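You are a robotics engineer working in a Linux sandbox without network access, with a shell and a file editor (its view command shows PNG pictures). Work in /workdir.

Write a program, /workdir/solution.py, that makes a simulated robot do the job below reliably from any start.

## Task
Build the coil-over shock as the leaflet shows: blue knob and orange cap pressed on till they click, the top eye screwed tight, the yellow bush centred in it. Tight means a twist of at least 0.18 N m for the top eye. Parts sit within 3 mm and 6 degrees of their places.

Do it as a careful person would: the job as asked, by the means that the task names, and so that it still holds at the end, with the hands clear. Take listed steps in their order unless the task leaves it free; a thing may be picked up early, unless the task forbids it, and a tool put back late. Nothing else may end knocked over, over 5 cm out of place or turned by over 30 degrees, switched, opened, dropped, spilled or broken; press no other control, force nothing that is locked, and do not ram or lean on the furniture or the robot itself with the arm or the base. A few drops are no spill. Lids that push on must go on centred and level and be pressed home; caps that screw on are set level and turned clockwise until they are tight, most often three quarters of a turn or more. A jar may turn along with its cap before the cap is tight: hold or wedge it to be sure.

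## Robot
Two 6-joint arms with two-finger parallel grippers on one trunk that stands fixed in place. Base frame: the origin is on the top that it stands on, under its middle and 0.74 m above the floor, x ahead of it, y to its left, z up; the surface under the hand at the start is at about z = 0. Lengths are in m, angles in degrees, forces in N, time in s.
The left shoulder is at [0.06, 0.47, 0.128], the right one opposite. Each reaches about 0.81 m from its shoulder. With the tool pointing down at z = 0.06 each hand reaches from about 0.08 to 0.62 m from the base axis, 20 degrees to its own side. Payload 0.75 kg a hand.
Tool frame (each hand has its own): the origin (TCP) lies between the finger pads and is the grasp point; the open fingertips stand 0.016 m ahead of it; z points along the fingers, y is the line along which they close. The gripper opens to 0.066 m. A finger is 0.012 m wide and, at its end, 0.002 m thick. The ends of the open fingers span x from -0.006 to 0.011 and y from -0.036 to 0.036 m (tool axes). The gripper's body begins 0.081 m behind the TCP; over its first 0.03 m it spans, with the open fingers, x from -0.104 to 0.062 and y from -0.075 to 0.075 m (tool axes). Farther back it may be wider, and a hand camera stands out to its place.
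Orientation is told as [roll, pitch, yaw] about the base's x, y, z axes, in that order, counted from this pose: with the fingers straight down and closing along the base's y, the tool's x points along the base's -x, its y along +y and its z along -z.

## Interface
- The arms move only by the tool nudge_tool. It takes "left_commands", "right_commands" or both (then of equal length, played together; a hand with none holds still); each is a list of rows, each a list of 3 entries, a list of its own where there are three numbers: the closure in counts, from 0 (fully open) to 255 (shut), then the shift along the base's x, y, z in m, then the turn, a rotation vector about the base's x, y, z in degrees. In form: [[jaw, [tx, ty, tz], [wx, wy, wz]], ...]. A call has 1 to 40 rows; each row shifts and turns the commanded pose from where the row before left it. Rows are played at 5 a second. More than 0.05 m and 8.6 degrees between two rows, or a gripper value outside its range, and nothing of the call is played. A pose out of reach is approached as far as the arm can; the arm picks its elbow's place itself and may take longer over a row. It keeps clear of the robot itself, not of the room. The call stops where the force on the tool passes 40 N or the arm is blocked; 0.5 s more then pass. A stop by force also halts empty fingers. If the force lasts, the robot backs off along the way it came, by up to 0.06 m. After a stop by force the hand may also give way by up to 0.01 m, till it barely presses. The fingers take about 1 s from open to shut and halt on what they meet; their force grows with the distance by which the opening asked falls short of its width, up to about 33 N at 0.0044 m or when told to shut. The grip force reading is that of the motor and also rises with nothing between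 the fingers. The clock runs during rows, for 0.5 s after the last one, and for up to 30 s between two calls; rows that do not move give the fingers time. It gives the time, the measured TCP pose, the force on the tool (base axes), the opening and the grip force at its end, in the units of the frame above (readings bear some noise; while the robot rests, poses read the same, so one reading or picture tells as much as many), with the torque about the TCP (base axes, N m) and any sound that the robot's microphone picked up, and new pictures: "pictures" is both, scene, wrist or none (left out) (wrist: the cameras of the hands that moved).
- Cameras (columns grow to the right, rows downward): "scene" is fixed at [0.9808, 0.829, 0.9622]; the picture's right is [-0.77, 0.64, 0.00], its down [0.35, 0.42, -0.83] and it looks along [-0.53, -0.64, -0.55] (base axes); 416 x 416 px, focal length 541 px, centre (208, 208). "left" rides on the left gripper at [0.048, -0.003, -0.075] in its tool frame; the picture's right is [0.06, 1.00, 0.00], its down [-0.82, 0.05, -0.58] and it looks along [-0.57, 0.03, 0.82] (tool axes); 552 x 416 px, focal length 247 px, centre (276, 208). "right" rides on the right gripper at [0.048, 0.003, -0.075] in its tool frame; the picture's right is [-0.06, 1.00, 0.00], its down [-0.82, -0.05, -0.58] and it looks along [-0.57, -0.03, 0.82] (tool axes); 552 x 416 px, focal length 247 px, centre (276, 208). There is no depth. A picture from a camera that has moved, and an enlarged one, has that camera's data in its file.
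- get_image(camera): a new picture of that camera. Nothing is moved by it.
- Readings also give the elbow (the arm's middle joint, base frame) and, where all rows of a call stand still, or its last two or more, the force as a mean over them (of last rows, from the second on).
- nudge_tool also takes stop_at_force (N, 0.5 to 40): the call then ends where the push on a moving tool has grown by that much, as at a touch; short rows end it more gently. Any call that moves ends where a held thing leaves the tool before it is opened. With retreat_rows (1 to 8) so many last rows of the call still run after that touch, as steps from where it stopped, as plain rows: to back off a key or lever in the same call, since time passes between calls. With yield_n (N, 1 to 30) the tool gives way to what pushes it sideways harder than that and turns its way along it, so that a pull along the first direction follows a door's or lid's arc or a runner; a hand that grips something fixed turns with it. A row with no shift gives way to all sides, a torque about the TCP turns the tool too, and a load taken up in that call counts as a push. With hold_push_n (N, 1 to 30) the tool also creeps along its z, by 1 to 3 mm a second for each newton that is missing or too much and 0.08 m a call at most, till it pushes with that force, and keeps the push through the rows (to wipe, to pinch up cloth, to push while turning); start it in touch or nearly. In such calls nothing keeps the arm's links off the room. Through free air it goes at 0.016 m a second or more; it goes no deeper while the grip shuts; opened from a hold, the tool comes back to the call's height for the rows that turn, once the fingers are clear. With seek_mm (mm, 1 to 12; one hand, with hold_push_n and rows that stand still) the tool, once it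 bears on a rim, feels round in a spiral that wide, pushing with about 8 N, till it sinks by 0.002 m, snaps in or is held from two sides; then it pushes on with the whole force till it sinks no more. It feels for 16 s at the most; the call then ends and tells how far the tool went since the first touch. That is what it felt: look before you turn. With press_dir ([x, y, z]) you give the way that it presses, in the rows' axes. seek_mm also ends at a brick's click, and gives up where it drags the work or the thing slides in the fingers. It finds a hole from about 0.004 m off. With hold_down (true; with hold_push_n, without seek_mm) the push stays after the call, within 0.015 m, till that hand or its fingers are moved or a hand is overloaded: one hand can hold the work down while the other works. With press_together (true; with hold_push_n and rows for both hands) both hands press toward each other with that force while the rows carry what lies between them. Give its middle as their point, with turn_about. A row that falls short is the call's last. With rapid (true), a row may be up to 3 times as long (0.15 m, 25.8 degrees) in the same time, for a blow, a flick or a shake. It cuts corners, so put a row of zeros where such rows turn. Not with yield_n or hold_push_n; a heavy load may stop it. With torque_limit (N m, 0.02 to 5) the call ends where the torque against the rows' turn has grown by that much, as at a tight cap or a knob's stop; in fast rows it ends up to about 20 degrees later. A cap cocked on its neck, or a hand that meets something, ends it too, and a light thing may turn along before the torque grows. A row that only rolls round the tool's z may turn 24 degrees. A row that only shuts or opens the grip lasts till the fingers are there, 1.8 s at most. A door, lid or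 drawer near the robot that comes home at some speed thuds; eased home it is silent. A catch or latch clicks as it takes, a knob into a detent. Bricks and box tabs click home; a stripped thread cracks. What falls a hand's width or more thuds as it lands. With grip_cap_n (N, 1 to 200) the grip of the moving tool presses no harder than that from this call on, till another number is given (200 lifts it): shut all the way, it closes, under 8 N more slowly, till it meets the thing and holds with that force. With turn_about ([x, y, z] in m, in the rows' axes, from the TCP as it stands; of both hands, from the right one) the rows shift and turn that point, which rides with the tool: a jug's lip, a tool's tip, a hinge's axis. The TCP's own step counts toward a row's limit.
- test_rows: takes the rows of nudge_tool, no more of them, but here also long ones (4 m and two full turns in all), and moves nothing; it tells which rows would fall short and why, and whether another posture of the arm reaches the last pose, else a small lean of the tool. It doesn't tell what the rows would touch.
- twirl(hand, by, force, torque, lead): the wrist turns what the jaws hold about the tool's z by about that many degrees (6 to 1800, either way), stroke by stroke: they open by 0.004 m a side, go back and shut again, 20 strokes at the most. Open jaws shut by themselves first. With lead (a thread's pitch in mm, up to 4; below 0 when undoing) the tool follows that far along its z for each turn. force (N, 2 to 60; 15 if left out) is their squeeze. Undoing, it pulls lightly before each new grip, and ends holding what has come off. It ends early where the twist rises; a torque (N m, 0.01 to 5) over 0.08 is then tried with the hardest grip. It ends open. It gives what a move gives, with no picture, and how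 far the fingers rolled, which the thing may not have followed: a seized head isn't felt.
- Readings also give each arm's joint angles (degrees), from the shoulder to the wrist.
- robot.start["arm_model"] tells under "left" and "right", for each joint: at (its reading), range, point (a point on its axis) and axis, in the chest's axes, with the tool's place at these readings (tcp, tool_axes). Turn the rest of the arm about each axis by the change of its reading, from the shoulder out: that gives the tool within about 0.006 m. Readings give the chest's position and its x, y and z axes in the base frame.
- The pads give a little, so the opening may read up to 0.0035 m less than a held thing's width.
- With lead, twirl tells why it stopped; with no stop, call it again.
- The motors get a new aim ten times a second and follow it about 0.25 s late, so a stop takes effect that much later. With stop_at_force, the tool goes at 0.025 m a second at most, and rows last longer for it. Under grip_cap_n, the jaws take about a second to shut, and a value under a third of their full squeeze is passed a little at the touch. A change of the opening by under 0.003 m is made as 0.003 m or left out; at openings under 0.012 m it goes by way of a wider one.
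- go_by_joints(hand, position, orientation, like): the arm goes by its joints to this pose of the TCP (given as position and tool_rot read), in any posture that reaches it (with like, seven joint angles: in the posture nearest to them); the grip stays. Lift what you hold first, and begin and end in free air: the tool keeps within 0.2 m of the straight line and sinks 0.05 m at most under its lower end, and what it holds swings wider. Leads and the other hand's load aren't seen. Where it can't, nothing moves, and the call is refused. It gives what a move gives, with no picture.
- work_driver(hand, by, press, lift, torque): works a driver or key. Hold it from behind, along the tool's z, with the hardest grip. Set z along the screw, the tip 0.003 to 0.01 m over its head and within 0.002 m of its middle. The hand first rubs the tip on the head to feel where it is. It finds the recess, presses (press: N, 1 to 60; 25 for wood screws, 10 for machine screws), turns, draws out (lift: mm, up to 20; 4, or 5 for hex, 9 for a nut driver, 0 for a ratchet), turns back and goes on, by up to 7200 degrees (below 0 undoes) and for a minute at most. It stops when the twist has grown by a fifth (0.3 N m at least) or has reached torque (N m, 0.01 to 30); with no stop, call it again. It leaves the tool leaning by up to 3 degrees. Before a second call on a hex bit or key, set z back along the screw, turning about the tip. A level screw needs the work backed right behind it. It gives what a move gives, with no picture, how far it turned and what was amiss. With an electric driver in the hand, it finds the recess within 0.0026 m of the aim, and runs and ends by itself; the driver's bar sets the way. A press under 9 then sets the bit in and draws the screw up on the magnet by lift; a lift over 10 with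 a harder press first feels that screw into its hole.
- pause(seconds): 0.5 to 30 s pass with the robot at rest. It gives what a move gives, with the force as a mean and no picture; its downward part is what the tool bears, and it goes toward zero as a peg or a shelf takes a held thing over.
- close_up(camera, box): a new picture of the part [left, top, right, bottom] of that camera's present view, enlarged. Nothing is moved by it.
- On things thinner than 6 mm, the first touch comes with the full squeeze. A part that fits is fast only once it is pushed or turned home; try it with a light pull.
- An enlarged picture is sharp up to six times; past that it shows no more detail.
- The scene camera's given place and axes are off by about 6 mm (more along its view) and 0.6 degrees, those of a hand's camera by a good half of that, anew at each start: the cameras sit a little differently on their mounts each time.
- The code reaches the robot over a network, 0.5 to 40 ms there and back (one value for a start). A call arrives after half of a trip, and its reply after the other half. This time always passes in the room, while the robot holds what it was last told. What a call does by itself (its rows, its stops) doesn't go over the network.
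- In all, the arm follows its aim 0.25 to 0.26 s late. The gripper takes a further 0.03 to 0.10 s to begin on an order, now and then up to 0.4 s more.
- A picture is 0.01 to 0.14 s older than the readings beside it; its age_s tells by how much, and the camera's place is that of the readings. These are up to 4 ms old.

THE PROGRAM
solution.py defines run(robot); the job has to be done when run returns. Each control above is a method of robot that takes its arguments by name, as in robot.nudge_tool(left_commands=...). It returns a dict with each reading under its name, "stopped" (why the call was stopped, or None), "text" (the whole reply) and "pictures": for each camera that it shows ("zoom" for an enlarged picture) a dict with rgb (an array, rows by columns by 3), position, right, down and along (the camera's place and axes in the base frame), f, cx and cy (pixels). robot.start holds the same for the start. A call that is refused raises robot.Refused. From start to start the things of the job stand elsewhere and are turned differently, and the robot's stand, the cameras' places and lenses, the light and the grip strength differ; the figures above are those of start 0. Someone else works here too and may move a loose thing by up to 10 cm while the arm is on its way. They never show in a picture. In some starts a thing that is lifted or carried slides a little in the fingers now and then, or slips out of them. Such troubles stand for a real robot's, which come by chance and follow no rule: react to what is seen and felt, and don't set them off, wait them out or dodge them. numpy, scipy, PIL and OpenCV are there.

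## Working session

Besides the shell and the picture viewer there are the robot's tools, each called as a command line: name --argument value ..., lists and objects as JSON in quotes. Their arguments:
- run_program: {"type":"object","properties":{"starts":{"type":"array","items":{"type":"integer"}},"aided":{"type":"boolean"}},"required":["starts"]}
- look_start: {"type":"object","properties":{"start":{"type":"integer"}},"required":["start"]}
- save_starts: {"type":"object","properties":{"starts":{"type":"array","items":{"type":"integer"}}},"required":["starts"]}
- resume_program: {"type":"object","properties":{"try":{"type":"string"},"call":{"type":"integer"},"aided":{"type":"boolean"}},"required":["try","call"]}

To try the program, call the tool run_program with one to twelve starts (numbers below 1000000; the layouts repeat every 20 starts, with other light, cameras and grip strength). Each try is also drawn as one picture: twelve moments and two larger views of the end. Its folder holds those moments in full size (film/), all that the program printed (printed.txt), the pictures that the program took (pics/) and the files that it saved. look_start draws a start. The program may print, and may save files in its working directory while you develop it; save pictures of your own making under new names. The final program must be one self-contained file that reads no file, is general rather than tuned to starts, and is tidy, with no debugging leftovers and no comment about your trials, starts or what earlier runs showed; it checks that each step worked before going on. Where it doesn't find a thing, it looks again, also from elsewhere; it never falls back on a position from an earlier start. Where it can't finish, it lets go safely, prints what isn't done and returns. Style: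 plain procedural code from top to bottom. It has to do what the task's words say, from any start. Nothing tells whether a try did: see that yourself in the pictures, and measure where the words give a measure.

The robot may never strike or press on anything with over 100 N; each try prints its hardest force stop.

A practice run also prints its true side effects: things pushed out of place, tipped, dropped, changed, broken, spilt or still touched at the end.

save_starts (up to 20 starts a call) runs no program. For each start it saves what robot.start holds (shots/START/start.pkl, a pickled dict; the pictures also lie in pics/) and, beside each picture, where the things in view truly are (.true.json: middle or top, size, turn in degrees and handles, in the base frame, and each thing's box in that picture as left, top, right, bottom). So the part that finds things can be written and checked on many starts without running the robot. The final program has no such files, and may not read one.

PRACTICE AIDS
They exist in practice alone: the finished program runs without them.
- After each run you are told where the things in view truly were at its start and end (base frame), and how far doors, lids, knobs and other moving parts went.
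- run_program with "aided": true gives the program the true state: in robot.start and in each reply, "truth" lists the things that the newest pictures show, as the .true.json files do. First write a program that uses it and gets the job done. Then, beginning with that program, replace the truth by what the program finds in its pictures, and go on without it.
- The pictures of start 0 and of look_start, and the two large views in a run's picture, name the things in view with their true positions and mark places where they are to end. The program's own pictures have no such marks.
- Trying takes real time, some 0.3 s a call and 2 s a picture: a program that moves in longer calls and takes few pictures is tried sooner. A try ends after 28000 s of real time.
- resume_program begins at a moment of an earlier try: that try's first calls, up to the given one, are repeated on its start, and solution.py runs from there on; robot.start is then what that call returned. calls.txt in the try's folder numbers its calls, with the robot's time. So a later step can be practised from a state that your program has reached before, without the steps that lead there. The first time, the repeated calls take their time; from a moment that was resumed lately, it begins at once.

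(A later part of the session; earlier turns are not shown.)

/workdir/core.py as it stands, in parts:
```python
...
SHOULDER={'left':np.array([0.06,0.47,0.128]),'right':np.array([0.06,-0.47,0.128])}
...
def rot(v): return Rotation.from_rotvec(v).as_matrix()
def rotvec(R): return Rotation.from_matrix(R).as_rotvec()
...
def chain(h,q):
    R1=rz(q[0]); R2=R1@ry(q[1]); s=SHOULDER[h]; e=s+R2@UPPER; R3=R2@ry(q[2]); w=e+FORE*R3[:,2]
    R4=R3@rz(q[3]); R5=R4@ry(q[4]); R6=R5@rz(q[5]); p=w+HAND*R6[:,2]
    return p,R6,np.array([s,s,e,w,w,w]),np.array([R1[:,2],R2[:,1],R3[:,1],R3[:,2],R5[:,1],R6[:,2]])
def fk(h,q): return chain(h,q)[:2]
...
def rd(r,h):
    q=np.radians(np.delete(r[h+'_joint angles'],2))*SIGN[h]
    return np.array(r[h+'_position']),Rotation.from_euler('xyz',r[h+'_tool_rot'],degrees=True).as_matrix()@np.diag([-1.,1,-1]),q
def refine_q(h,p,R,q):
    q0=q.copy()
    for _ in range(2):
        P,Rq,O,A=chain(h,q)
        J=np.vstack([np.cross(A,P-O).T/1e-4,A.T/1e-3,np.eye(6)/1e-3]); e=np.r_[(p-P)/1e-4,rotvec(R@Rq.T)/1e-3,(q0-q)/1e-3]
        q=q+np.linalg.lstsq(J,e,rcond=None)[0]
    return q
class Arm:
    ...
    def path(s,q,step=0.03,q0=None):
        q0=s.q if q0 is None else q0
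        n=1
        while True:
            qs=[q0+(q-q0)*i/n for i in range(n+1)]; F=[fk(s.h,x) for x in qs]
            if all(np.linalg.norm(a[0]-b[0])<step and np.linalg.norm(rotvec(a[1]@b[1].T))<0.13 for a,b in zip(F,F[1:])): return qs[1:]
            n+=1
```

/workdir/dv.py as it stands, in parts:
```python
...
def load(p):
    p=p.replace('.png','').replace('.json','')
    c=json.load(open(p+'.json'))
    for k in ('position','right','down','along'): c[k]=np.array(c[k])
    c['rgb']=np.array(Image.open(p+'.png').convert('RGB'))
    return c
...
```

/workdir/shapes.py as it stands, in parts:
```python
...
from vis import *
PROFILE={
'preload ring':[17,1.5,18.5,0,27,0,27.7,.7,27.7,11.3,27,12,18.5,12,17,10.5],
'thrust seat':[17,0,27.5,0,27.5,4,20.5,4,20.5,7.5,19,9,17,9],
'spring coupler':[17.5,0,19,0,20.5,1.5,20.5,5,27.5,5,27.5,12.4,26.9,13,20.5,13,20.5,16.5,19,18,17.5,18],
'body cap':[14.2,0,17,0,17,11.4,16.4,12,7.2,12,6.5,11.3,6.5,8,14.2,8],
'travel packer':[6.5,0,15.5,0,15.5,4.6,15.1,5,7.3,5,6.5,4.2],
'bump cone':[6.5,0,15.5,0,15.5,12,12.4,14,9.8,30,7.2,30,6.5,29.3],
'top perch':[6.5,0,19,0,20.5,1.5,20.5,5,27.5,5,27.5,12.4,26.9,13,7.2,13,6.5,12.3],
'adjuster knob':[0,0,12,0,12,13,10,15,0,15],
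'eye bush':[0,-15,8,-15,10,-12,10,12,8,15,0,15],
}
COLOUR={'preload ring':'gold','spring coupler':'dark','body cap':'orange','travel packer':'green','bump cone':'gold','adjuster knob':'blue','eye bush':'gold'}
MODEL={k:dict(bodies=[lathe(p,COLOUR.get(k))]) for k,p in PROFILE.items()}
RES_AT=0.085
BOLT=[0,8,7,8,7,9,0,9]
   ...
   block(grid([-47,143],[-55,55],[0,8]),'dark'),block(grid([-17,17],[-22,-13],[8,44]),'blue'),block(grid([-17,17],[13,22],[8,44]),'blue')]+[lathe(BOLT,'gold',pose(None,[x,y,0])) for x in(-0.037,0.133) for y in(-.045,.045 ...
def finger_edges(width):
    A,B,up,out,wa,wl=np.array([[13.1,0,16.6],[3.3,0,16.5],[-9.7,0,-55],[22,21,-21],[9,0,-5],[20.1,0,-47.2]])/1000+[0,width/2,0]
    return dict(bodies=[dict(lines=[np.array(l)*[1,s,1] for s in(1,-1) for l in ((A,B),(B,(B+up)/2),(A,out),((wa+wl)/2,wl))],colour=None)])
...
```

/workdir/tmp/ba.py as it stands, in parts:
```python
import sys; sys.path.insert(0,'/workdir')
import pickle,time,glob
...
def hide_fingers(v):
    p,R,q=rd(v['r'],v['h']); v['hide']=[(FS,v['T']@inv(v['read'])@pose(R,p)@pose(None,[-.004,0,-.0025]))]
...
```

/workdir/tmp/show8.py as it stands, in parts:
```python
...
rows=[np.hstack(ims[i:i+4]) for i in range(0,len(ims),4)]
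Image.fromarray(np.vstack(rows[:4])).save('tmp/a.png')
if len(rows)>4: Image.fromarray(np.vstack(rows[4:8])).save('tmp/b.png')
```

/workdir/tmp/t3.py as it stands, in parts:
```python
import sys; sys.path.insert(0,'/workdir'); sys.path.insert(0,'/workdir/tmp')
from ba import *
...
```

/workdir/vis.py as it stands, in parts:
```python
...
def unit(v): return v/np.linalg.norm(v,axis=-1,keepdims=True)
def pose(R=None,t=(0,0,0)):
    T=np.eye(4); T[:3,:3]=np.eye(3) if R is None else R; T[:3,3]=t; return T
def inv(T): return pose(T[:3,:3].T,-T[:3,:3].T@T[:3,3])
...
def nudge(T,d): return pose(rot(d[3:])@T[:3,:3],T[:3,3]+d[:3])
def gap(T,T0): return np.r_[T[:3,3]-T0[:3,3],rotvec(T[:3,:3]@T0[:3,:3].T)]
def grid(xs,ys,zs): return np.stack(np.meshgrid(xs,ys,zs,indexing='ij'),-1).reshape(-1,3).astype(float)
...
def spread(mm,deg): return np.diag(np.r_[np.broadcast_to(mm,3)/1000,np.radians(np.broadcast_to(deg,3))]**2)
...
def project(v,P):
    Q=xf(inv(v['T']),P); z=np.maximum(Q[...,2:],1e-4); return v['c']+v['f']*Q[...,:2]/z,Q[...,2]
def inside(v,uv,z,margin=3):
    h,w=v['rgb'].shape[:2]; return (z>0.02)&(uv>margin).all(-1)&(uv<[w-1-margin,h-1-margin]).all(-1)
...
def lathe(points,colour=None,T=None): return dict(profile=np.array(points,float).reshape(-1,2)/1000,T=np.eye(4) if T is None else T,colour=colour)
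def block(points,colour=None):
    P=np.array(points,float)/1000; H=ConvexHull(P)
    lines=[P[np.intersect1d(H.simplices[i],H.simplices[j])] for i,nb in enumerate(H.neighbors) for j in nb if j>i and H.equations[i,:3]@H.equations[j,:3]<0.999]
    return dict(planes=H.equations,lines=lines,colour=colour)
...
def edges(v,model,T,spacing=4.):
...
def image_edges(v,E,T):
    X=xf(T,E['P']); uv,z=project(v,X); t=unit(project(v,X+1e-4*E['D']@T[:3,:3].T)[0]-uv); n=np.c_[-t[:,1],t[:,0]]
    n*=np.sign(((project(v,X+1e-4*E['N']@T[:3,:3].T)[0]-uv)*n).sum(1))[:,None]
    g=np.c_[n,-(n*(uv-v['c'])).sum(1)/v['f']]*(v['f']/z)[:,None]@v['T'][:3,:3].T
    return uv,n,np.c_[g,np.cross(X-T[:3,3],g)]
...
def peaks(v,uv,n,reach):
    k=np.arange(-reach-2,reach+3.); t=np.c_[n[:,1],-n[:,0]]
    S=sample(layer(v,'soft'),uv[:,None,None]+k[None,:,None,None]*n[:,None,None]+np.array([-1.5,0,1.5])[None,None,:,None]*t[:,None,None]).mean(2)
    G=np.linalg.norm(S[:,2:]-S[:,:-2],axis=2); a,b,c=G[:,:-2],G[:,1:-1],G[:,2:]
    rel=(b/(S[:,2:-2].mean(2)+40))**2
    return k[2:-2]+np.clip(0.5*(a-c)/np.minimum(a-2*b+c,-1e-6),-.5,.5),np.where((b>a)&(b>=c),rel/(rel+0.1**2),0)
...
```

```bash
cd /workdir && cat > tmp/ba2.py <<'E'
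import sys; sys.path.insert(0,'/workdir'); sys.path.insert(0,'/workdir/tmp')
from ba import *
import scipy.sparse as sp, scipy.sparse.linalg as spl
data=pickle.load(open(sys.argv[1],'rb'))
# shape spec: name -> list of (kind, numbers(mm), colour, offset(mm))
SPEC={k:[['L',np.array(p,float).reshape(-1,2),COLOUR.get(k),np.zeros(2)]] for k,p in PROFILE.items()}
SPEC['jig']=[['L',b['profile']*1000,b['colour'],b['T'][:2,3]*1000] if 'profile' in b else ['B',np.array([np.vstack(b['lines']).min(0),np.vstack(b['lines']).max(0)])*1000,b['colour'],np.zeros(2)] for b in MODEL['jig']['bodies']]
KEY={};VAL=[]
def par(k,v):
    if abs(v)<1e-9: return -1
    k=k+(round(abs(v),3),)
    if k not in KEY: KEY[k]=len(VAL); VAL.append(abs(v))
    return KEY[k]
IDX={}
for name,B in SPEC.items():
    for j,(kind,N,col,off) in enumerate(B):
        tag=(name,'bolt' if name=='jig' and abs(off[1])>1 else j)
        if kind=='L': IDX[name,j]=(np.array([[par(tag+('r',),r),par(tag+('z',),z)] for r,z in N]),[par(tag+('ox',),off[0]),par(tag+('oy',),off[1])])
        else: IDX[name,j]=(np.array([[par((name,col,a),x) for a,x in zip('xyz',row)] for row in N]),None)
VAL=np.array(VAL); V0=VAL.copy()
def val(I,N): return np.where(np.array(I)>=0,VAL[I]*np.sign(N),0)
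def build():
    for name,B in SPEC.items():
        MODEL[name]['bodies']=[lathe(val(IDX[name,j][0],N),col,pose(None,np.r_[val(IDX[name,j][1],off),0]/1000)) if kind=='L' else block(grid(*val(IDX[name,j][0],N).T),col) for j,(kind,N,col,off) in enumerate(B)]
ns=len(VAL); o=ns; slot={}
for s,d in data.items():
    for k in d['obj']: slot[s,k]=o; o+=3
    for v in d['V']:
        v['rgb']=v['rgb'].astype(np.float32)
        if (s,v['cam']) not in slot: slot[s,v['cam']]=o; o+=6
for it,sg in enumerate([2,1.5,1.2,1,.8,.8,.7,.7,.6,.6]):
    build(); H=np.zeros((o,o)); g=np.zeros(o); tot=[]
    for s,d in data.items():
        for v in d['V']:
            if v['cam']!='scene': hide_fingers(v)
            else: v['hide']=[]
            base=v['hide']; v['H']=np.zeros((6,6)); sc=[]
            for k,T in d['obj'].items():
                v['hide']=base+([(MODEL['jig'],d['obj']['jig'])] if k!='jig' else [])
                uv,z=project(v,xf(T,[[0,0,0],[0,0,.1],[0,0,.25]]))
                if not inside(v,uv,z,-100).any(): continue
                E=edges(v,MODEL[k],T)
                if len(E['P'])<10: continue
                uv,n,J=image_edges(v,E,T); dd,ss=peaks(v,uv,n,5); w=ss*np.exp(-.5*(dd/sg)**2); t=w.sum(1); tg=(w*dd).sum(1)/(t+1e-9); wt=t/(t+.15)*np.where(E['outline'],1,.5)/(1.0)**2
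                sc.append((ss*np.exp(-.5*dd**2)).max(1))
                A=np.zeros((len(uv),ns+9)); G=J[:,:3]@T[:3,:3]/1000; X=xf(T,E['P']); rows=np.arange(len(uv))
                for j,(kind,N,col,off) in enumerate(SPEC[k]):
                    m=np.flatnonzero(E['id'][:,0]==j)
                    if not len(m): continue
                    I,IO=IDX[k,j]
                    if kind=='L':
                        rad=unit(E['P'][m,:2]-val(IO,off)/1000); seg=E['id'][m,1].astype(int); u=E['id'][m,2]
                        for ii,ww in ((seg,1-u),((seg+1)%len(N),u)):
                            for c,der in ((0,(rad*G[m,:2]).sum(1)),(1,G[m,2]*np.sign(N[ii,1]))):
                                ok=I[ii,c]>=0; np.add.at(A,(m[ok],I[ii,c][ok]),(der*ww)[ok])
                        for c in (0,1):
                            if IO[c]>=0: A[m,IO[c]]+=G[m,c]*np.sign(off[c])
                    else:
                        Nv=val(I,N)
                        for a in (0,1):
                            for c in range(3):
                                ok=np.abs(E['P'][m,c]*1000-Nv[a,c])<1e-3
                                if I[a,c]>=0: A[m[ok],I[a,c]]+=G[m[ok],c]*np.sign(N[a,c])
                A[:,ns:ns+3]=J[:,[0,1,5]]; A[:,ns+3:ns+6]=-J[:,:3]; A[:,ns+6:]=-np.cross(X-v['T'][:3,3],J[:,:3])
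                ix=np.r_[np.arange(ns),slot[s,k]+np.arange(3),slot[s,v['cam']]+np.arange(6)]; h=(A.T*wt)@A
                H[np.ix_(ix,ix)]+=h; g[ix]+=A.T@(wt*tg); v['H']+=h[-6:,-6:]
            v['score']=np.concatenate(sc).mean() if sc else 0; tot.append(v['score'])
        for k,T in d['obj'].items():
            i=slot[s,k]; w=np.array([1/.0003**2,1/.0003**2,1e2]) if k!='jig' else np.ones(3)*1e2
            H[i:i+3,i:i+3]+=np.diag(w); g[i:i+2]+=w[:2]*(d['truth'][k][:2,3]-T[:2,3])
    H[:ns,:ns]+=np.eye(ns)/1.0**2; g[:ns]+=(V0-VAL)/1.0**2; H[ns:,ns:]+=np.eye(o-ns)*1e3
    x=np.linalg.solve(H,g)*(1.3 if it>1 else 1); VAL+=x[:ns]
    for s,d in data.items():
        for k in d['obj']: i=slot[s,k]; d['obj'][k]=nudge(d['obj'][k],np.array([x[i],x[i+1],0,0,0,x[i+2]]))
        for v in d['V']: i=slot[s,v['cam']]; v['T']=nudge(v['T'],x[i:i+6])
    print(it,np.mean(tot),np.abs(x[:ns]).max(),flush=True)
sd=np.sqrt(np.diag(np.linalg.inv(H))); last=None
for k,i in KEY.items():
    if k[:2]!=last: print('\n',k[:2],end=': '); last=k[:2]
    print('%s%g->%.2f(%.2f)'%(k[2],k[3],VAL[i],sd[i]),end=' ')
print()
for s,d in data.items():
    print(s,d['obj']['jig'][:2,3],np.degrees(rotvec(d['obj']['jig'][:3,:3])[2]),' '.join('%.2f'%v['score'] for v in d['V']))
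    for v in d['V']: v['maps']={}; v['hide']=[]; v['rgb']=v['rgb'].astype(np.uint8)
pickle.dump(data,open(sys.argv[2],'wb'))
E
time python3 tmp/ba2.py tmp/ba0.pkl tmp/ba1.pkl
```

```text
0 0.6658300017332096 2.009188012045928
1 0.7229017296930044 1.3334703276979694
2 0.7574329785460389 1.601683750830135
3 0.7858182217980648 1.2746953700546129
4 0.7984131575098691 1.1918910713164697
5 0.800907966238775 1.3096158023600613
6 0.8002972184091359 1.180540084432627
7 0.8017089272635632 1.3530661167041196
8 0.7997949074307403 1.0041934689412357
9 0.803730701648032 0.7263026030388385

 ('preload ring', 0): r17->17.64(0.07) z1.5->-0.35(0.20) r18.5->17.20(0.10) r27->27.73(0.05) r27.7->27.70(0.05) z0.7->-0.70(0.15) z11.3->9.75(0.13) z12->9.67(0.11) z10.5->9.37(0.15) 
 ('thrust seat', 0): r17->18.01(0.05) r27.5->27.02(0.04) z4->2.24(0.11) r20.5->20.28(0.05) z7.5->2.04(0.15) r19->17.99(0.06) z9->5.58(0.09) 
 ('spring coupler', 0): r17.5->17.39(0.05) r19->17.39(0.05) r20.5->20.21(0.06) z1.5->-0.34(0.27) z5->4.55(0.18) r27.5->27.30(0.05) z12.4->11.09(0.13) r26.9->27.34(0.06) z13->11.11(0.12) z16.5->11.66(0.20) z18->16.29(0.11) 
 ('body cap', 0): r14.2->16.78(0.04) r17->16.98(0.06) z11.4->10.61(0.16) r16.4->16.60(0.06) z12->10.28(0.08) r7.2->6.15(0.07) r6.5->6.14(0.05) z11.3->10.48(0.13) z8->10.19(0.08) 
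 ('travel packer', 0): r6.5->7.10(0.10) r15.5->15.65(0.05) z4.6->2.19(0.23) r15.1->14.95(0.08) z5->3.33(0.11) r7.3->4.57(0.06) z4.2->3.41(0.22) 
 ('bump cone', 0): r6.5->6.18(0.13) r15.5->15.45(0.06) z12->10.91(0.23) r12.4->12.49(0.16) z14->12.76(0.35) r9.8->9.66(0.10) z30->27.62(0.19) r7.2->6.08(0.13) z29.3->28.39(0.29) 
 ('top perch', 0): r6.5->6.38(0.10) r19->19.55(0.87) r20.5->20.50(1.00) z1.5->1.50(1.00) z5->3.71(0.19) r27.5->26.87(0.06) z12.4->11.22(0.13) r26.9->27.00(0.06) z13->11.09(0.12) r7.2->6.30(0.11) z12.3->11.06(0.21) 
 ('adjuster knob', 0): r12->11.94(0.04) z13->11.73(0.12) r10->11.81(0.07) z15->11.84(0.12) 
 ('eye bush', 0): z15->15.00(1.00) r8->8.00(1.00) r10->10.00(1.00) z12->12.00(1.00) 
 ('jig', 0): z47->50.36(0.11) r20->20.99(0.03) z74.5->80.84(0.10) r17->14.95(0.72) z76->78.92(0.45) 
 ('jig', 1): z76->80.14(0.11) r16.5->16.52(0.02) z161->162.59(0.12) r14->13.61(0.25) z164->163.10(0.17) 
 ('jig', 2): z164->163.43(0.11) r14->14.10(0.05) z167->167.21(0.10) r11->11.00(0.07) z170->170.74(0.09) r6->5.93(0.02) z240.5->239.62(0.13) r5->4.84(0.04) z242->241.01(0.16) z257->255.40(0.14) r4->3.88(0.12) z258->256.50(0.12) 
 ('jig', 3): z50->50.43(0.10) r18->17.88(0.02) z119->116.44(0.10) r15->15.00(0.06) z122->120.55(0.09) ox85->84.94(0.06) 
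 ('jig', 4): z122->120.11(0.24) r4->3.17(0.08) z128->129.57(0.14) r3->2.89(0.10) z129->129.66(0.14) ox85->85.03(0.11) 
 ('jig', 'dark'): x47->46.73(0.06) y55->55.01(0.02) x143->142.84(0.07) z8->8.58(0.06) 
 ('jig', 'blue'): x17->18.17(0.08) y22->22.98(0.03) z8->10.91(0.16) y13->11.31(0.05) z44->45.94(0.13) 
 ('jig', 'bolt'): z8->11.57(0.08) r7->7.72(0.03) z9->11.57(0.08) ox37->36.06(0.07) oy45->44.03(0.04) ox133->132.14(0.08) 
009_start0 [ 0.1298 -0.0901] 89.98931776990047 0.82 0.84 0.81 0.86 0.82 0.81 0.80 0.82 0.88 0.86 0.88 0.90 0.82 0.84 0.87 0.82 0.87 0.89 0.80 0.83 0.85 0.89 0.83 0.77 0.80 0.84 0.69 0.81 0.85 0.79 0.81 0.82 0.73
009_start12 [ 0.1703 -0.01  ] -90.05842471884361 0.77 0.83 0.83 0.81 0.76 0.79 0.77 0.79 0.74 0.76 0.74 0.85 0.77 0.75 0.75 0.80 0.79 0.83 0.82 0.81 0.77 0.78 0.80 0.77 0.81 0.79 0.79 0.79 0.74 0.75 0.80 0.82 0.86
009_start17 [ 0.13 -0.09] 89.97782861997591 0.80 0.79 0.83 0.89 0.86 0.82 0.82 0.85 0.85 0.85 0.85 0.87 0.88 0.85 0.84 0.86 0.81 0.84 0.73 0.78 0.73 0.79 0.78 0.79 0.77 0.75 0.70 0.76 0.73 0.81 0.74 0.78 0.75
009_start3 [0.1702 0.0902] -90.05647781294088 0.78 0.77 0.84 0.79 0.84 0.82 0.80 0.79 0.79 0.82 0.40 0.79 0.81 0.81 0.84 0.81 0.79 0.77 0.82 0.79 0.77 0.78 0.82 0.78 0.85 0.84 0.77 0.80 0.83 0.84 0.79 0.87 0.77
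real	0m33.726s
user	1m6.206s
sys	0m0.675s
```

```bash
cd /workdir && python3 - <<'E'
import pickle
d=pickle.load(open('runs/009_start0/out.pkl','rb'))
for t in d['truth']: print(t)
E
cat shots/3/pics/000_scene.true.json | head -c 1500
```

```text
{'name': 'preload ring', 'centre': [0.315, -0.33, 0.006], 'size': [0.056, 0.056, 0.012], 'yaw': 99.0, 'tilt': 0, 'foot_top_z': [0.0, 0.012]}
{'name': 'thrust seat', 'centre': [0.014, 0.165, 0.027], 'size': [0.055, 0.055, 0.009], 'yaw': 87.0, 'tilt': 0, 'foot_top_z': [0.022, 0.031]}
{'name': 'helper spring', 'centre': [0.149, -0.219, 0.014], 'size': [0.052, 0.052, 0.028], 'yaw': 95.0, 'tilt': 0, 'foot_top_z': [0.0, 0.028]}
{'name': 'spring coupler', 'centre': [0.198, 0.22, 0.009], 'size': [0.055, 0.055, 0.018], 'yaw': 73.0, 'tilt': 0, 'foot_top_z': [0.0, 0.018]}
{'name': 'travel packer', 'centre': [0.09, 0.16, 0.025], 'size': [0.031, 0.031, 0.005], 'yaw': 87.0, 'tilt': 0, 'foot_top_z': [0.022, 0.027]}
{'name': 'bump cone', 'centre': [0.222, -0.31, 0.015], 'size': [0.031, 0.031, 0.03], 'yaw': 108.0, 'tilt': 0, 'foot_top_z': [0.0, 0.03]}
{'name': 'main spring', 'centre': [0.016, -0.194, 0.051], 'size': [0.055, 0.055, 0.102], 'yaw': 52.0, 'tilt': 0, 'foot_top_z': [0.0, 0.102]}
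{'name': 'top perch', 'centre': [0.148, -0.304, 0.007], 'size': [0.055, 0.055, 0.013], 'yaw': 74.0, 'tilt': 0, 'foot_top_z': [0.0, 0.013]}
{'name': 'eye bush', 'centre': [0.084, 0.261, 0.032], 'size': [0.02, 0.032, 0.02], 'yaw': 87.0, 'tilt': 6, 'foot_top_z': [0.021, 0.043]}
{'name': 'body cap', 'centre': [0.258, 0.045, 0.006], 'size': [0.034, 0.034, 0.012], 'yaw': 125.0, 'tilt': 0, 'foot_top_z': [0.0, 0.012]}
{'name': 'top eye', 'centre': [0.004, 0.265, 0.046], 'size': [0.032, 0.022, 0.047], 'yaw': 87.0, 'tilt': 0, 'foot_top_z': [0.022, 0.069]}
{'name': 'adjuster knob', 'centre': [0.317, -0.226, 0.008], 'size': [0.024, 0.024, 0.015], 'yaw': 107.0, 'tilt': 0, 'foot_top_z': [0.0, 0.015]}
{"time_s": 0.0, "things": [{"name": "preload ring", "centre": [0.166, 0.216, 0.006], "size": [0.056, 0.056, 0.012], "yaw": -54.0, "tilt": 0, "foot_top_z": [0.0, 0.012], "box": [157, 167, 178, 186]}, {"name": "thrust seat", "centre": [0.25, -0.12, 0.027], "size": [0.055, 0.055, 0.009], "yaw": -81.0, "tilt": 0, "foot_top_z": [0.022, 0.031], "box": [268, 230, 291, 251]}, {"name": "helper spring", "centre": [0.275, 0.116, 0.014], "size": [0.052, 0.052, 0.028], "yaw": -81.0, "tilt": 0, "foot_top_z": [0.0, 0.028], "box": [214, 167, 234, 187]}, {"name": "spring coupler", "centre": [0.003, -0.236, 0.009], "size": [0.055, 0.055, 0.018], "yaw": -123.0, "tilt": 0, "foot_top_z": [0.0, 0.018], "box": [219, 330, 246, 357]}, {"name": "travel packer", "centre": [0.175, -0.132, 0.025], "size": [0.031, 0.031, 0.005], "yaw": -81.0, "tilt": 0, "foot_top_z": [0.022, 0.027], "box": [253, 255, 267, 268]}, {"name": "bump cone", "centre": [0.19, 0.418, 0.015], "size": [0.031, 0.031, 0.03], "yaw": -126.0, "tilt": 0, "foot_top_z": [0.0, 0.03], "box": [127, 121, 138, 134]}, {"name": "main spring", "centre": [0.303,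 0.266, 0.051], "size": [0.055, 0.055, 0.102], "yaw": -96.0, "tilt": 0, "foot_top_z": [0.0, 0.102], "box": [186, 110, 207, 148]}, {"name": "top perch", "centre": [0.164, 0.316, 0.007], "size": [0.055, 0.055, 0.013], "yaw": -104.0, "tilt": 0, "foot_top_z": [0.0, 0.013], "box": [135, 145, 156, 162]}, {"name": "eye bush", "centre": [0.202, -0.229, 0.032], "size": [0.02, 0.032, 0.02], "yaw": -81.0
```

```bash
cd /workdir && cat > tmp/t3.py <<'E'
import sys; sys.path.insert(0,'/workdir'); sys.path.insert(0,'/workdir/tmp')
from ba import *
data=pickle.load(open(sys.argv[1],'rb'))
ims=[]
for k in sys.argv[2:]:
    C=[]
    for s,d in data.items():
        T=d['obj'][k]
        for v in d['V']:
            if v['cam']=='scene' or v['score']<.7: continue
            e=v['T'][:3,3]-T[:3,3]; uv,z=project(v,T[None,:3,3])
            if inside(v,uv,z,50).all() and e[2]/np.linalg.norm(e)<0.75: C.append((z[0],len(C),v,T,uv[0]))
    C.sort(); row=[]
    for z,_,v,T,uv in C[:4]:
        v=dict(v,rgb=v['rgb'].astype(np.float32),maps={}); w=0.04*v['f']/z; S=440/(2*w)
        M=np.array([[S,0,220-S*uv[0]],[0,S,220-S*uv[1]-40]]); im=cv2.warpAffine(v['rgb'].astype(np.uint8),M,(440,360),flags=cv2.INTER_CUBIC)
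        E=edges(v,MODEL[k],T,2.5); p=project(v,xf(T,E['P']))[0]@M[:,:2].T+M[:,2]
        for a in p: cv2.circle(im,tuple(np.round(a).astype(int).tolist()),1,(255,0,255),-1)
        row.append(im[::-1,::-1])
    while len(row)<4: row.append(np.zeros((360,440,3),np.uint8))
    ims.append(np.hstack(row))
Image.fromarray(np.vstack(ims)).save('tmp/a.png')
E
python3 tmp/t3.py tmp/ba1.pkl 'preload ring' 'adjuster knob' 'bump cone' 'spring coupler'
```

```text
(no output)
```

View /workdir/tmp/a.png

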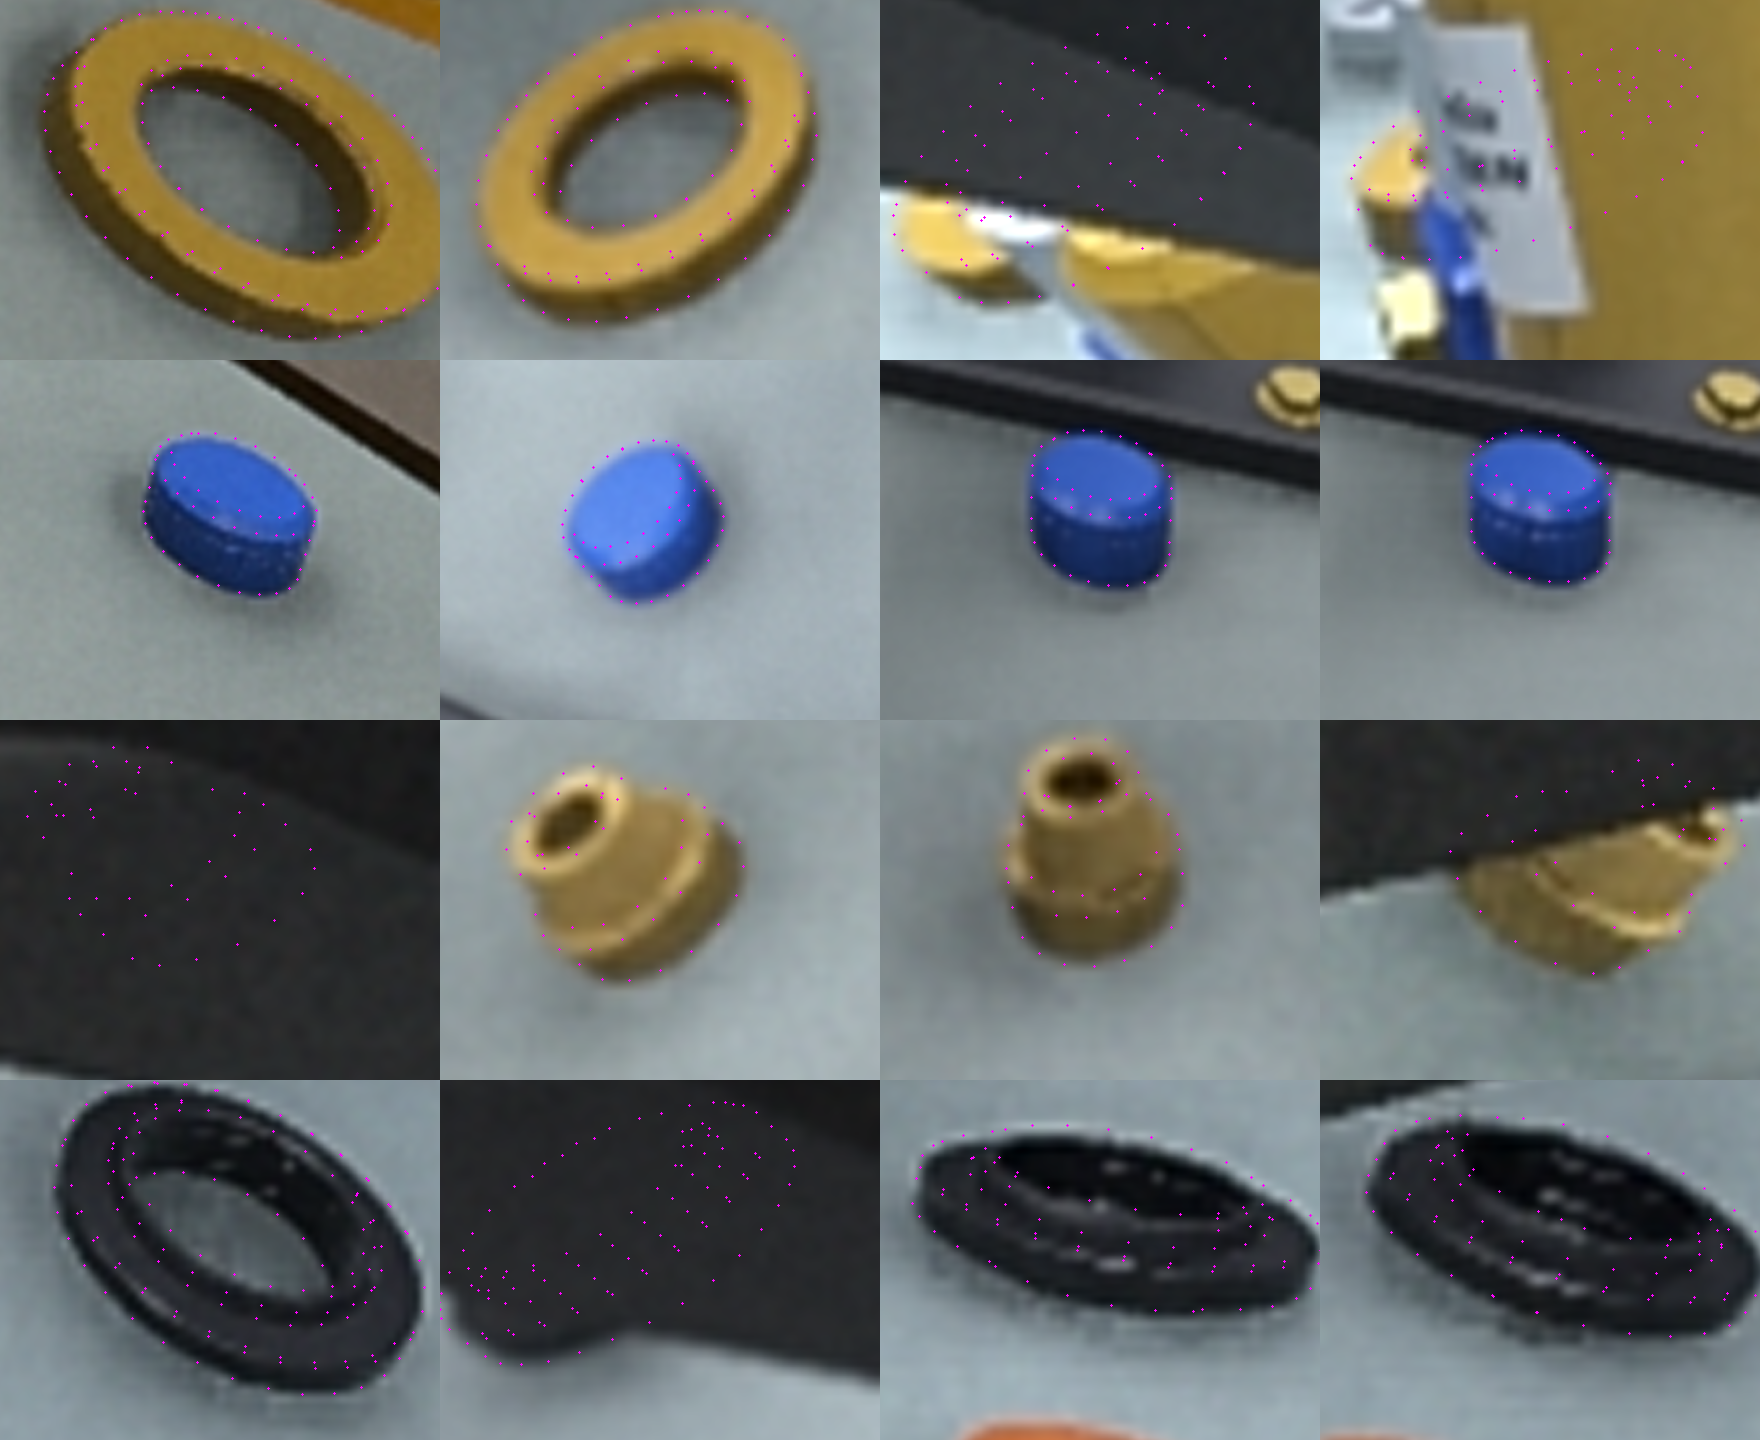

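```bash
cd /workdir && python3 - <<'E'
import re
s=open('shapes.py').read()
a=s.index("PROFILE={"); b=s.index("COLOUR=")
s=s[:a]+'''PROFILE={
'preload ring':[17.2,2,27.7,2,27.7,12,18.5,12,17.2,10.7],
'thrust seat':[17.5,0,27.2,0,27.2,4,20.3,4,20.3,7,18.5,9,17.5,9],
'spring coupler':[17.4,2,20.3,2,20.3,6.5,27.3,6.5,27.3,13,20.3,13,20.3,16,18.5,18,17.4,18],
'body cap':[14.2,2,17,2,17,12,6.3,12,6.3,8,14.2,8],
'travel packer':[6.4,0,15.5,0,15.5,5,6.4,5],
'bump cone':[6.3,2,15.5,2,15.5,13,12.5,14.7,9.7,30,6.3,30],
'top perch':[6.3,2,20.3,2,20.3,5.7,27,5.7,27,13,6.3,13],
'adjuster knob':[0,2,12,2,12,13,10,15,0,15],
'eye bush':[0,-15,8,-15,10,-12,10,12,8,15,0,15],
}
'''+s[b:]
a=s.index("BOLT="); b=s.index("def finger_edges")
s=s[:a]+'''BOLT=[0,10.5,7.7,10.5,7.7,12,0,12]
MODEL['jig']=dict(bodies=[lathe([0,52.4,21,52.4,21,82.5,0,82.5]),lathe([0,82.5,16.5,82.5,16.5,164.8,0,164.8],'dark'),
   lathe([0,164.8,14.1,164.8,14.1,169.2,11,172.7,5.95,172.7,5.95,241.6,4.85,243,4.85,257.4,3.9,258.5,0,258.5]),
   lathe([0,52.4,17.9,52.4,17.9,118.4,15,122.5,0,122.5],'gold',pose(None,[RES_AT,0,0])),lathe([0,122.5,3.5,122.5,3.5,131.5,0,131.5],None,pose(None,[RES_AT,0,0])),
   block(grid([-47,143],[-55,55],[2,10.5]),'dark'),block(grid([-18,18],[-23,-11.3],[12.5,48]),'blue'),block(grid([-18,18],[11.3,23],[12.5,48]),'blue')]+[lathe(BOLT,'gold',pose(None,[x,y,0])) for x in(-0.036,0.132) for y in(-.044,.044)],middle=np.array([0.03,0,0.12]))
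'''+s[b:]
open('shapes.py','w').write(s)
import pickle
d=pickle.load(open('tmp/ba1.pkl','rb'))
for x in d.values():
    for v in x['V']: v['T'][2,3]+=0.002
pickle.dump(d,open('tmp/ba1b.pkl','wb'))
s=open('tmp/ba2.py').read().replace("if abs(v)<1e-9: return -1","if abs(v)<1e-9: return -1\n    if abs(v-2)<1e-6: FIX.append(len(VAL))").replace("KEY={};VAL=[]","KEY={};VAL=[];FIX=[]").replace("    x=np.linalg.solve(H,g)","    for k,i in KEY.items():\n        if k[3]==2: H[i,i]+=1e6\n    x=np.linalg.solve(H,g)").replace("[2,1.5,1.2,1,.8,.8,.7,.7,.6,.6]","[1.5,1.2,1,.8,.8,.7,.7]").replace("(1.3 if it>1 else 1)","1")
open('tmp/ba2.py','w').write(s)
E
python3 tmp/ba2.py tmp/ba1b.pkl tmp/ba2.pkl
cat > tmp/em.py <<'E'
import sys; sys.path.insert(0,'/workdir'); sys.path.insert(0,'/workdir/tmp')
from ba import *
data=pickle.load(open('tmp/ba2.pkl','rb'))
for s,d in data.items():
  for h in ('left','right'):
    V=[v for v in d['V'] if v.get('h')==h and v['score']>.7]
    rows=[];ys=[];Ws=[]
    for v in V:
        q=refine_q(h,*rd(v['r'],h)); P,R,O,A=chain(h,q); c=v['read'][:3,3]; Rc=v['read'][:3,:3]
        Jq=np.vstack([np.cross(A,c-O).T,A.T]); Jm=np.zeros((6,6)); Jm[:3,:3]=R; Jm[3:,3:]=R
        tau=np.cross(P-O,[0,0,-1]); tau=(tau*A).sum(1)
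        rows.append(np.hstack([Jq,Jm])); ys.append(gap(v['T'],v['read'])); Ws.append(np.linalg.inv(np.linalg.inv(v['H'])+spread(.2,.05)))
    W0=np.diag(1/np.r_[np.radians([2]*6),[.003]*3,np.radians([1]*3)]**2)
    x=np.linalg.solve(sum(J.T@W@J for J,W in zip(rows,Ws))+W0,sum(J.T@W@y for J,W,y in zip(rows,Ws,ys)))
    res=np.array([y-J@x for J,y in zip(rows,ys)])*[1000,1000,1000,57.3,57.3,57.3]
    print(s,h,np.degrees(x[:6]).round(2),(x[6:9]*1000).round(1),np.degrees(x[9:]).round(2),'rms',res.std(0).round(2),'raw',(np.sqrt((np.array(ys)**2).mean(0))*[1000,1000,1000,57.3,57.3,57.3]).round(1))
E
python3 tmp/em.py
```

```text
0 0.7597273720928955 2.201129088417552
1 0.7832750817135818 1.4758204847204357
2 0.7890191898677698 1.1611854581348307
3 0.7942558008986068 0.34721328721734496
4 0.797588248769358 0.20067412097101664
5 0.7984167692214926 0.28594284812431725
6 0.7990775546140277 0.21611084581453488

 ('preload ring', 0): r17.2->17.94(0.10) z2->2.00(0.00) r27.7->27.75(0.04) z12->11.92(0.11) r18.5->17.62(0.07) z10.7->10.81(0.24) 
 ('thrust seat', 0): r17.5->18.18(0.04) r27.2->26.92(0.04) z4->3.31(0.10) r20.3->20.10(0.06) z7->2.94(0.16) r18.5->17.99(0.06) z9->6.79(0.09) 
 ('spring coupler', 0): r17.4->17.32(0.05) z2->2.00(0.00) r20.3->20.15(0.06) z6.5->5.90(0.17) r27.3->27.26(0.05) z13->12.68(0.12) z16->12.95(0.21) r18.5->17.60(0.10) z18->17.84(0.12) 
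 ('body cap', 0): r14.2->16.82(0.04) z2->2.00(0.00) r17->16.83(0.04) z12->11.96(0.08) r6.3->6.13(0.05) z8->11.95(0.08) 
 ('travel packer', 0): r6.4->5.01(0.07) r15.5->15.34(0.04) z5->4.40(0.11) 
 ('bump cone', 0): r6.3->6.15(0.12) z2->2.00(0.00) r15.5->15.41(0.06) z13->12.99(0.23) r12.5->12.50(0.15) z14.7->14.70(0.33) r9.7->9.66(0.10) z30->29.63(0.18) 
 ('top perch', 0): r6.3->6.42(0.10) z2->2.00(0.00) r20.3->21.18(0.50) z5.7->6.08(0.20) r27->26.85(0.06) z13->13.34(0.12) 
 ('adjuster knob', 0): z2->2.00(0.00) r12->11.92(0.04) z13->13.77(0.11) r10->11.78(0.07) z15->13.88(0.12) 
 ('eye bush', 0): z15->15.00(1.00) r8->8.00(1.00) r10->10.00(1.00) z12->12.00(1.00) 
 ('jig', 0): z52.4->52.32(0.10) r21->20.99(0.03) z82.5->82.81(0.10) 
 ('jig', 1): z82.5->82.16(0.16) r16.5->16.50(0.02) z164.8->165.44(0.11) 
 ('jig', 2): z164.8->165.38(0.12) r14.1->14.10(0.05) z169.2->169.12(0.10) r11->10.99(0.07) z172.7->172.67(0.09) r5.95->5.91(0.02) z241.6->241.57(0.12) r4.85->4.75(0.04) z243->241.98(0.16) z257.4->257.21(0.14) r3.9->3.99(0.12) z258.5->258.16(0.12) 
 ('jig', 3): z52.4->52.21(0.10) r17.9->17.86(0.02) z118.4->118.17(0.10) r15->15.03(0.06) z122.5->122.32(0.09) ox85->84.89(0.06) 
 ('jig', 4): z122.5->121.72(0.26) r3.5->3.15(0.08) z131.5->131.39(0.14) ox85->85.01(0.13) 
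 ('jig', 'dark'): x47->46.83(0.06) y55->55.01(0.02) z2->2.00(0.00) x143->142.78(0.07) z10.5->10.41(0.06) 
 ('jig', 'blue'): x18->18.20(0.07) y23->22.97(0.03) z12.5->12.87(0.15) y11.3->11.37(0.05) z48->48.14(0.12) 
 ('jig', 'bolt'): z10.5->13.35(0.08) r7.7->7.71(0.03) z12->13.38(0.08) ox36->36.10(0.07) oy44->44.04(0.04) ox132->131.97(0.08) 
009_start0 [ 0.1298 -0.0899] 89.96751301529324 0.82 0.82 0.82 0.84 0.82 0.80 0.80 0.82 0.87 0.84 0.86 0.90 0.82 0.85 0.87 0.83 0.88 0.89 0.80 0.82 0.82 0.88 0.82 0.76 0.80 0.82 0.83 0.81 0.83 0.78 0.79 0.81 0.78
009_start12 [ 0.1702 -0.0101] -90.08315353228504 0.78 0.82 0.81 0.80 0.76 0.77 0.78 0.79 0.74 0.74 0.74 0.84 0.76 0.74 0.75 0.80 0.80 0.81 0.82 0.81 0.72 0.77 0.80 0.77 0.80 0.80 0.78 0.79 0.75 0.74 0.80 0.80 0.84
009_start17 [ 0.1301 -0.09  ] 89.97454248240513 0.79 0.77 0.82 0.86 0.86 0.80 0.82 0.85 0.85 0.83 0.83 0.88 0.87 0.85 0.83 0.87 0.80 0.84 0.73 0.76 0.70 0.77 0.77 0.78 0.77 0.76 0.69 0.76 0.72 0.80 0.74 0.78 0.75
009_start3 [0.1702 0.09  ] -90.07374179818765 0.78 0.75 0.83 0.80 0.83 0.76 0.77 0.79 0.79 0.82 0.45 0.79 0.80 0.81 0.85 0.80 0.79 0.76 0.81 0.80 0.77 0.78 0.82 0.77 0.84 0.83 0.78 0.80 0.81 0.84 0.79 0.86 0.76
009_start0 left [ 0.81 -0.18  0.38 -3.97 -1.25  0.6 ] [ 3.  -1.7 -3.2] [-0.21 -0.24  0.31] rms [0.79 1.28 1.71 0.18 0.14 0.1 ] raw [7.4 1.4 1.5 2.6 2.4 0.9]
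009_start0 right [ 0.88  0.06 -0.28 -1.41 -0.73 -1.2 ] [ 3.9  2.9 -4.2] [ 0.19 -0.54 -0.11] rms [0.61 1.17 0.8  0.16 0.14 0.07] raw [4.1 2.  3.8 0.8 2.4 1.9]
009_start12 left [-1.14  0.34 -0.28  2.93 -0.52  0.85] [-0.4 -1.7 -3.5] [0.06 0.3  0.33] rms [0.82 0.44 0.8  0.15 0.14 0.06] raw [1.5 2.1 3.7 1.3 3.1 2.1]
009_start12 right [ 0.49 -0.02 -0.18 -0.12 -0.72  4.05] [-2.7  2.3  5.5] [ 0.3  -0.15  0.51] rms [0.59 1.96 0.59 0.2  0.17 0.06] raw [5.8 7.8 4.  1.3 1.2 3.9]Traceback (most recent call last):
  File "/workdir/tmp/em.py", line 12, in <module>
    rows.append(np.hstack([Jq,Jm])); ys.append(gap(v['T'],v['read'])); Ws.append(np.linalg.inv(np.linalg.inv(v['H'])+spread(.2,.05)))
                                                                                               ~~~~~~~~~~~~~^^^^^^^^
    ainv = _umath_linalg.inv(a, signature=signature)
    raise LinAlgError("Singular matrix")
numpy.linalg.LinAlgError: Singular matrix
```

```bash
cd /workdir && cat > tmp/em.py <<'E'
import sys; sys.path.insert(0,'/workdir'); sys.path.insert(0,'/workdir/tmp')
from ba import *
from scipy.optimize import least_squares
data=pickle.load(open('tmp/ba2.pkl','rb'))
sets=[]
for s,d in data.items():
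  for h in ('left','right'):
    V=[v for v in d['V'] if v.get('h')==h]; prev=None; out=[]
    for v in V:
        v['q']=refine_q(h,*rd(v['r'],h)); v['dir']=np.sign(v['q']-prev) if prev is not None else np.zeros(6); prev=v['q']
        v['M']=inv(pose(*fk(h,v['q'])[::-1]))@v['read']
        if v['score']>.7 and np.linalg.eigvalsh(v['H'])[0]>1e3:
            v['L']=np.linalg.cholesky(np.linalg.inv(np.linalg.inv(v['H'])+spread(.15,.03))).T; out.append(v)
    sets.append((s,h,out))
pickle.dump([(s,h,[{k:v[k] for k in('q','dir','M','L','T','qc','r','H')} for v in V]) for s,h,V in sets],open('tmp/emdata.pkl','wb'))
E
python3 tmp/em.py; cat > tmp/em2.py <<'E'
import sys; sys.path.insert(0,'/workdir')
import pickle
from vis import *
from core import *
from scipy.optimize import least_squares
sets=pickle.load(open('tmp/emdata.pkl','rb'))
def tau(h,q):
    P,R,O,A=chain(h,q); w=O[3]; pts=[((O[1]+O[2])/2,.8,2),((O[2]+w)/2,.75,3),(w+R[:,2]*.08,.85,6)]
    return np.array([sum(np.cross(p-O[j],[0,0,-9.81*m])@A[j] for p,m,n in pts if j<n) for j in range(6)])
for s,h,V in sets:
    for v in V: v['tau']=tau(h,v['q'])
G={'off':(6,np.radians(2)),'mt':(3,.003),'mr':(3,np.radians(.4)),'flex':(3,np.radians(.5)),'back':(6,np.radians(.3)),'base':(3,.003),'baser':(2,np.radians(.5)),'gain':(6,.01),'len':(2,.002)}
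def pred(h,v,p):
    q=v['q']+p['off']+p['back']*v['dir']+p['gain']*(v['q']-[0,0,1.5,0,1,0]); q[[1,2,4]]+=p['flex']*v['tau'][[1,2,4]]
    P,R,O,A=chain(h,q); P=P+p['len'][0]*unit(O[2]-O[1])+p['len'][1]*unit(O[3]-O[2]); B=rot(np.r_[p['baser'],0])
    return pose(B@R,B@(P-SHOULDER[h])+SHOULDER[h]+p['base'])@pose(rot(p['mr']),p['mt'])@v['M']
def run(use,show=True):
    R=[];cost=[]
    for s,h,V in sets:
        def unpack(x):
            p={k:np.zeros(n) for k,(n,_) in G.items()}; o=0
            for k in use: n,sd=G[k]; p[k]=x[o:o+n]*sd; o+=n
            return p
        f=lambda x:np.concatenate([v['L']@gap(v['T'],pred(h,v,unpack(x))) for v in V]+[x])
        r=least_squares(f,np.zeros(sum(G[k][0] for k in use)),loss='soft_l1',f_scale=3); p=unpack(r.x); cost.append(r.cost)
        res=np.array([gap(v['T'],pred(h,v,p)) for v in V])*[1000,1000,1000,57.3,57.3,57.3]; R.append(res)
        if show: print(s[4:],h[0],' '.join(k+str((p[k]*(1000 if k in('mt','base','len') else 100 if k=='gain' else 57.3)).round(2)) for k in use),round(r.cost))
    print(use,'cost',np.round(cost),'mad',(1.48*np.median(np.abs(np.vstack(R)),0)).round(2))
if __name__=='__main__':
    b=['off','mt','mr']
    run(b,0)
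    for e in ('flex','back','base','baser','gain','len'): run(b+[e],0)
    run(b+['flex','back','base','baser'])
E
python3 tmp/em2.py
```

```text
['off', 'mt', 'mr'] cost [277. 143.  63. 161. 158. 102. 418. 418.] mad [0.97 1.05 0.81 0.14 0.17 0.09]
['off', 'mt', 'mr', 'flex'] cost [178. 127.  61. 151. 145. 100. 390. 275.] mad [0.9  0.91 0.51 0.14 0.15 0.1 ]
['off', 'mt', 'mr', 'back'] cost [243. 132.  54. 134. 150.  86. 351. 319.] mad [0.88 0.93 0.73 0.12 0.18 0.09]
['off', 'mt', 'mr', 'base'] cost [115.  31.  38.  62.  51.  72. 204. 161.] mad [0.57 0.57 0.41 0.11 0.09 0.06]
['off', 'mt', 'mr', 'baser'] cost [204. 138.  60. 157. 155.  77. 377. 413.] mad [0.87 0.95 0.78 0.12 0.16 0.09]
['off', 'mt', 'mr', 'gain'] cost [174. 125.  54. 147. 147.  93. 355. 283.] mad [0.84 0.9  0.57 0.14 0.17 0.09]
['off', 'mt', 'mr', 'len'] cost [160. 129.  58. 141. 147.  95. 392. 322.] mad [0.84 0.86 0.47 0.13 0.17 0.09]
start0 l off[ 1.21  0.35  0.85 -4.24 -1.7   1.11] mt[ 1.06  0.33 -2.56] mr[0.2  0.08 0.04] flex[-0.   -0.16  0.07] back[-0.02  0.02  0.01 -0.01 -0.   -0.03] base[-4.63  3.43 -0.14] baser[-0.02 -0.66] 29
start0 r off[ 0.53  0.12  0.14 -1.59 -0.92 -1.54] mt[ 2.86  0.85 -4.34] mr[ 0.02 -0.49 -0.06] flex[ 0.   -0.12  0.09] back[-0.   -0.01 -0.01 -0.02 -0.01  0.01] base[-4.76  0.3   0.53] baser[-0.02  0.1 ] 26
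start12 l off[-1.05 -0.28  0.85  2.98 -0.64  1.16] mt[ 0.58 -1.4  -2.69] mr[0.13 0.15 0.05] flex[ 0.   -0.21  0.21] back[-0.01  0.02  0.01  0.02 -0.03  0.01] base[-0.8  -1.67  1.84] baser[0.47 0.15] 28
start12 r off[ 0.15  0.21 -0.09 -0.22 -0.89  4.15] mt[-2.67  0.04  4.32] mr[ 0.17 -0.    0.14] flex[ 0.   -0.05 -0.06] back[-0.01 -0.02 -0.03  0.   -0.04 -0.02] base[-4.07  0.36 -1.22] baser[ 0.1  -0.04] 53
start17 l off[-0.47  0.34 -0.19  0.98  1.58  0.  ] mt[-4.54 -1.91  7.3 ] mr[ 0.21  0.01 -0.  ] flex[ 0.02  0.07 -0.05] back[ 0.01  0.01 -0.   -0.02 -0.01 -0.  ] base[ 5.28 -0.17  0.61] baser[-0.1  -0.21] 37
start17 r off[-0.32 -0.43 -0.61  0.6  -0.19 -1.66] mt[-3.47  0.86  2.35] mr[-0.24 -0.02 -0.06] flex[-0.01 -0.    0.01] back[-0.01  0.02 -0.   -0.01 -0.01 -0.  ] base[-3.7   0.49 -0.81] baser[-0.06  0.51] 24
start3 l off[-1.59 -0.56  0.91  5.43 -1.75  2.19] mt[ 4.59 -1.54 -3.78] mr[0.4  0.31 0.08] flex[ 0.03 -0.34  0.11] back[-0.02  0.03 -0.01  0.02 -0.02 -0.01] base[-6.14 -5.61  0.95] baser[0.51 0.66] 123
start3 r off[-1.52 -0.36  1.97  4.71  1.46  0.33] mt[-3.9  -3.28  5.07] mr[-0.04 -0.18  0.01] flex[ 0.03 -0.4  -0.03] back[-0.01  0.03 -0.   -0.09  0.02 -0.02] base[ 5.81 -4.28 -1.82] baser[ 0.49 -0.  ] 93
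['off', 'mt', 'mr', 'flex', 'back', 'base', 'baser'] cost [ 29.  26.  28.  53.  37.  24. 123.  93.] mad [0.33 0.38 0.38 0.09 0.06 0.05]
```

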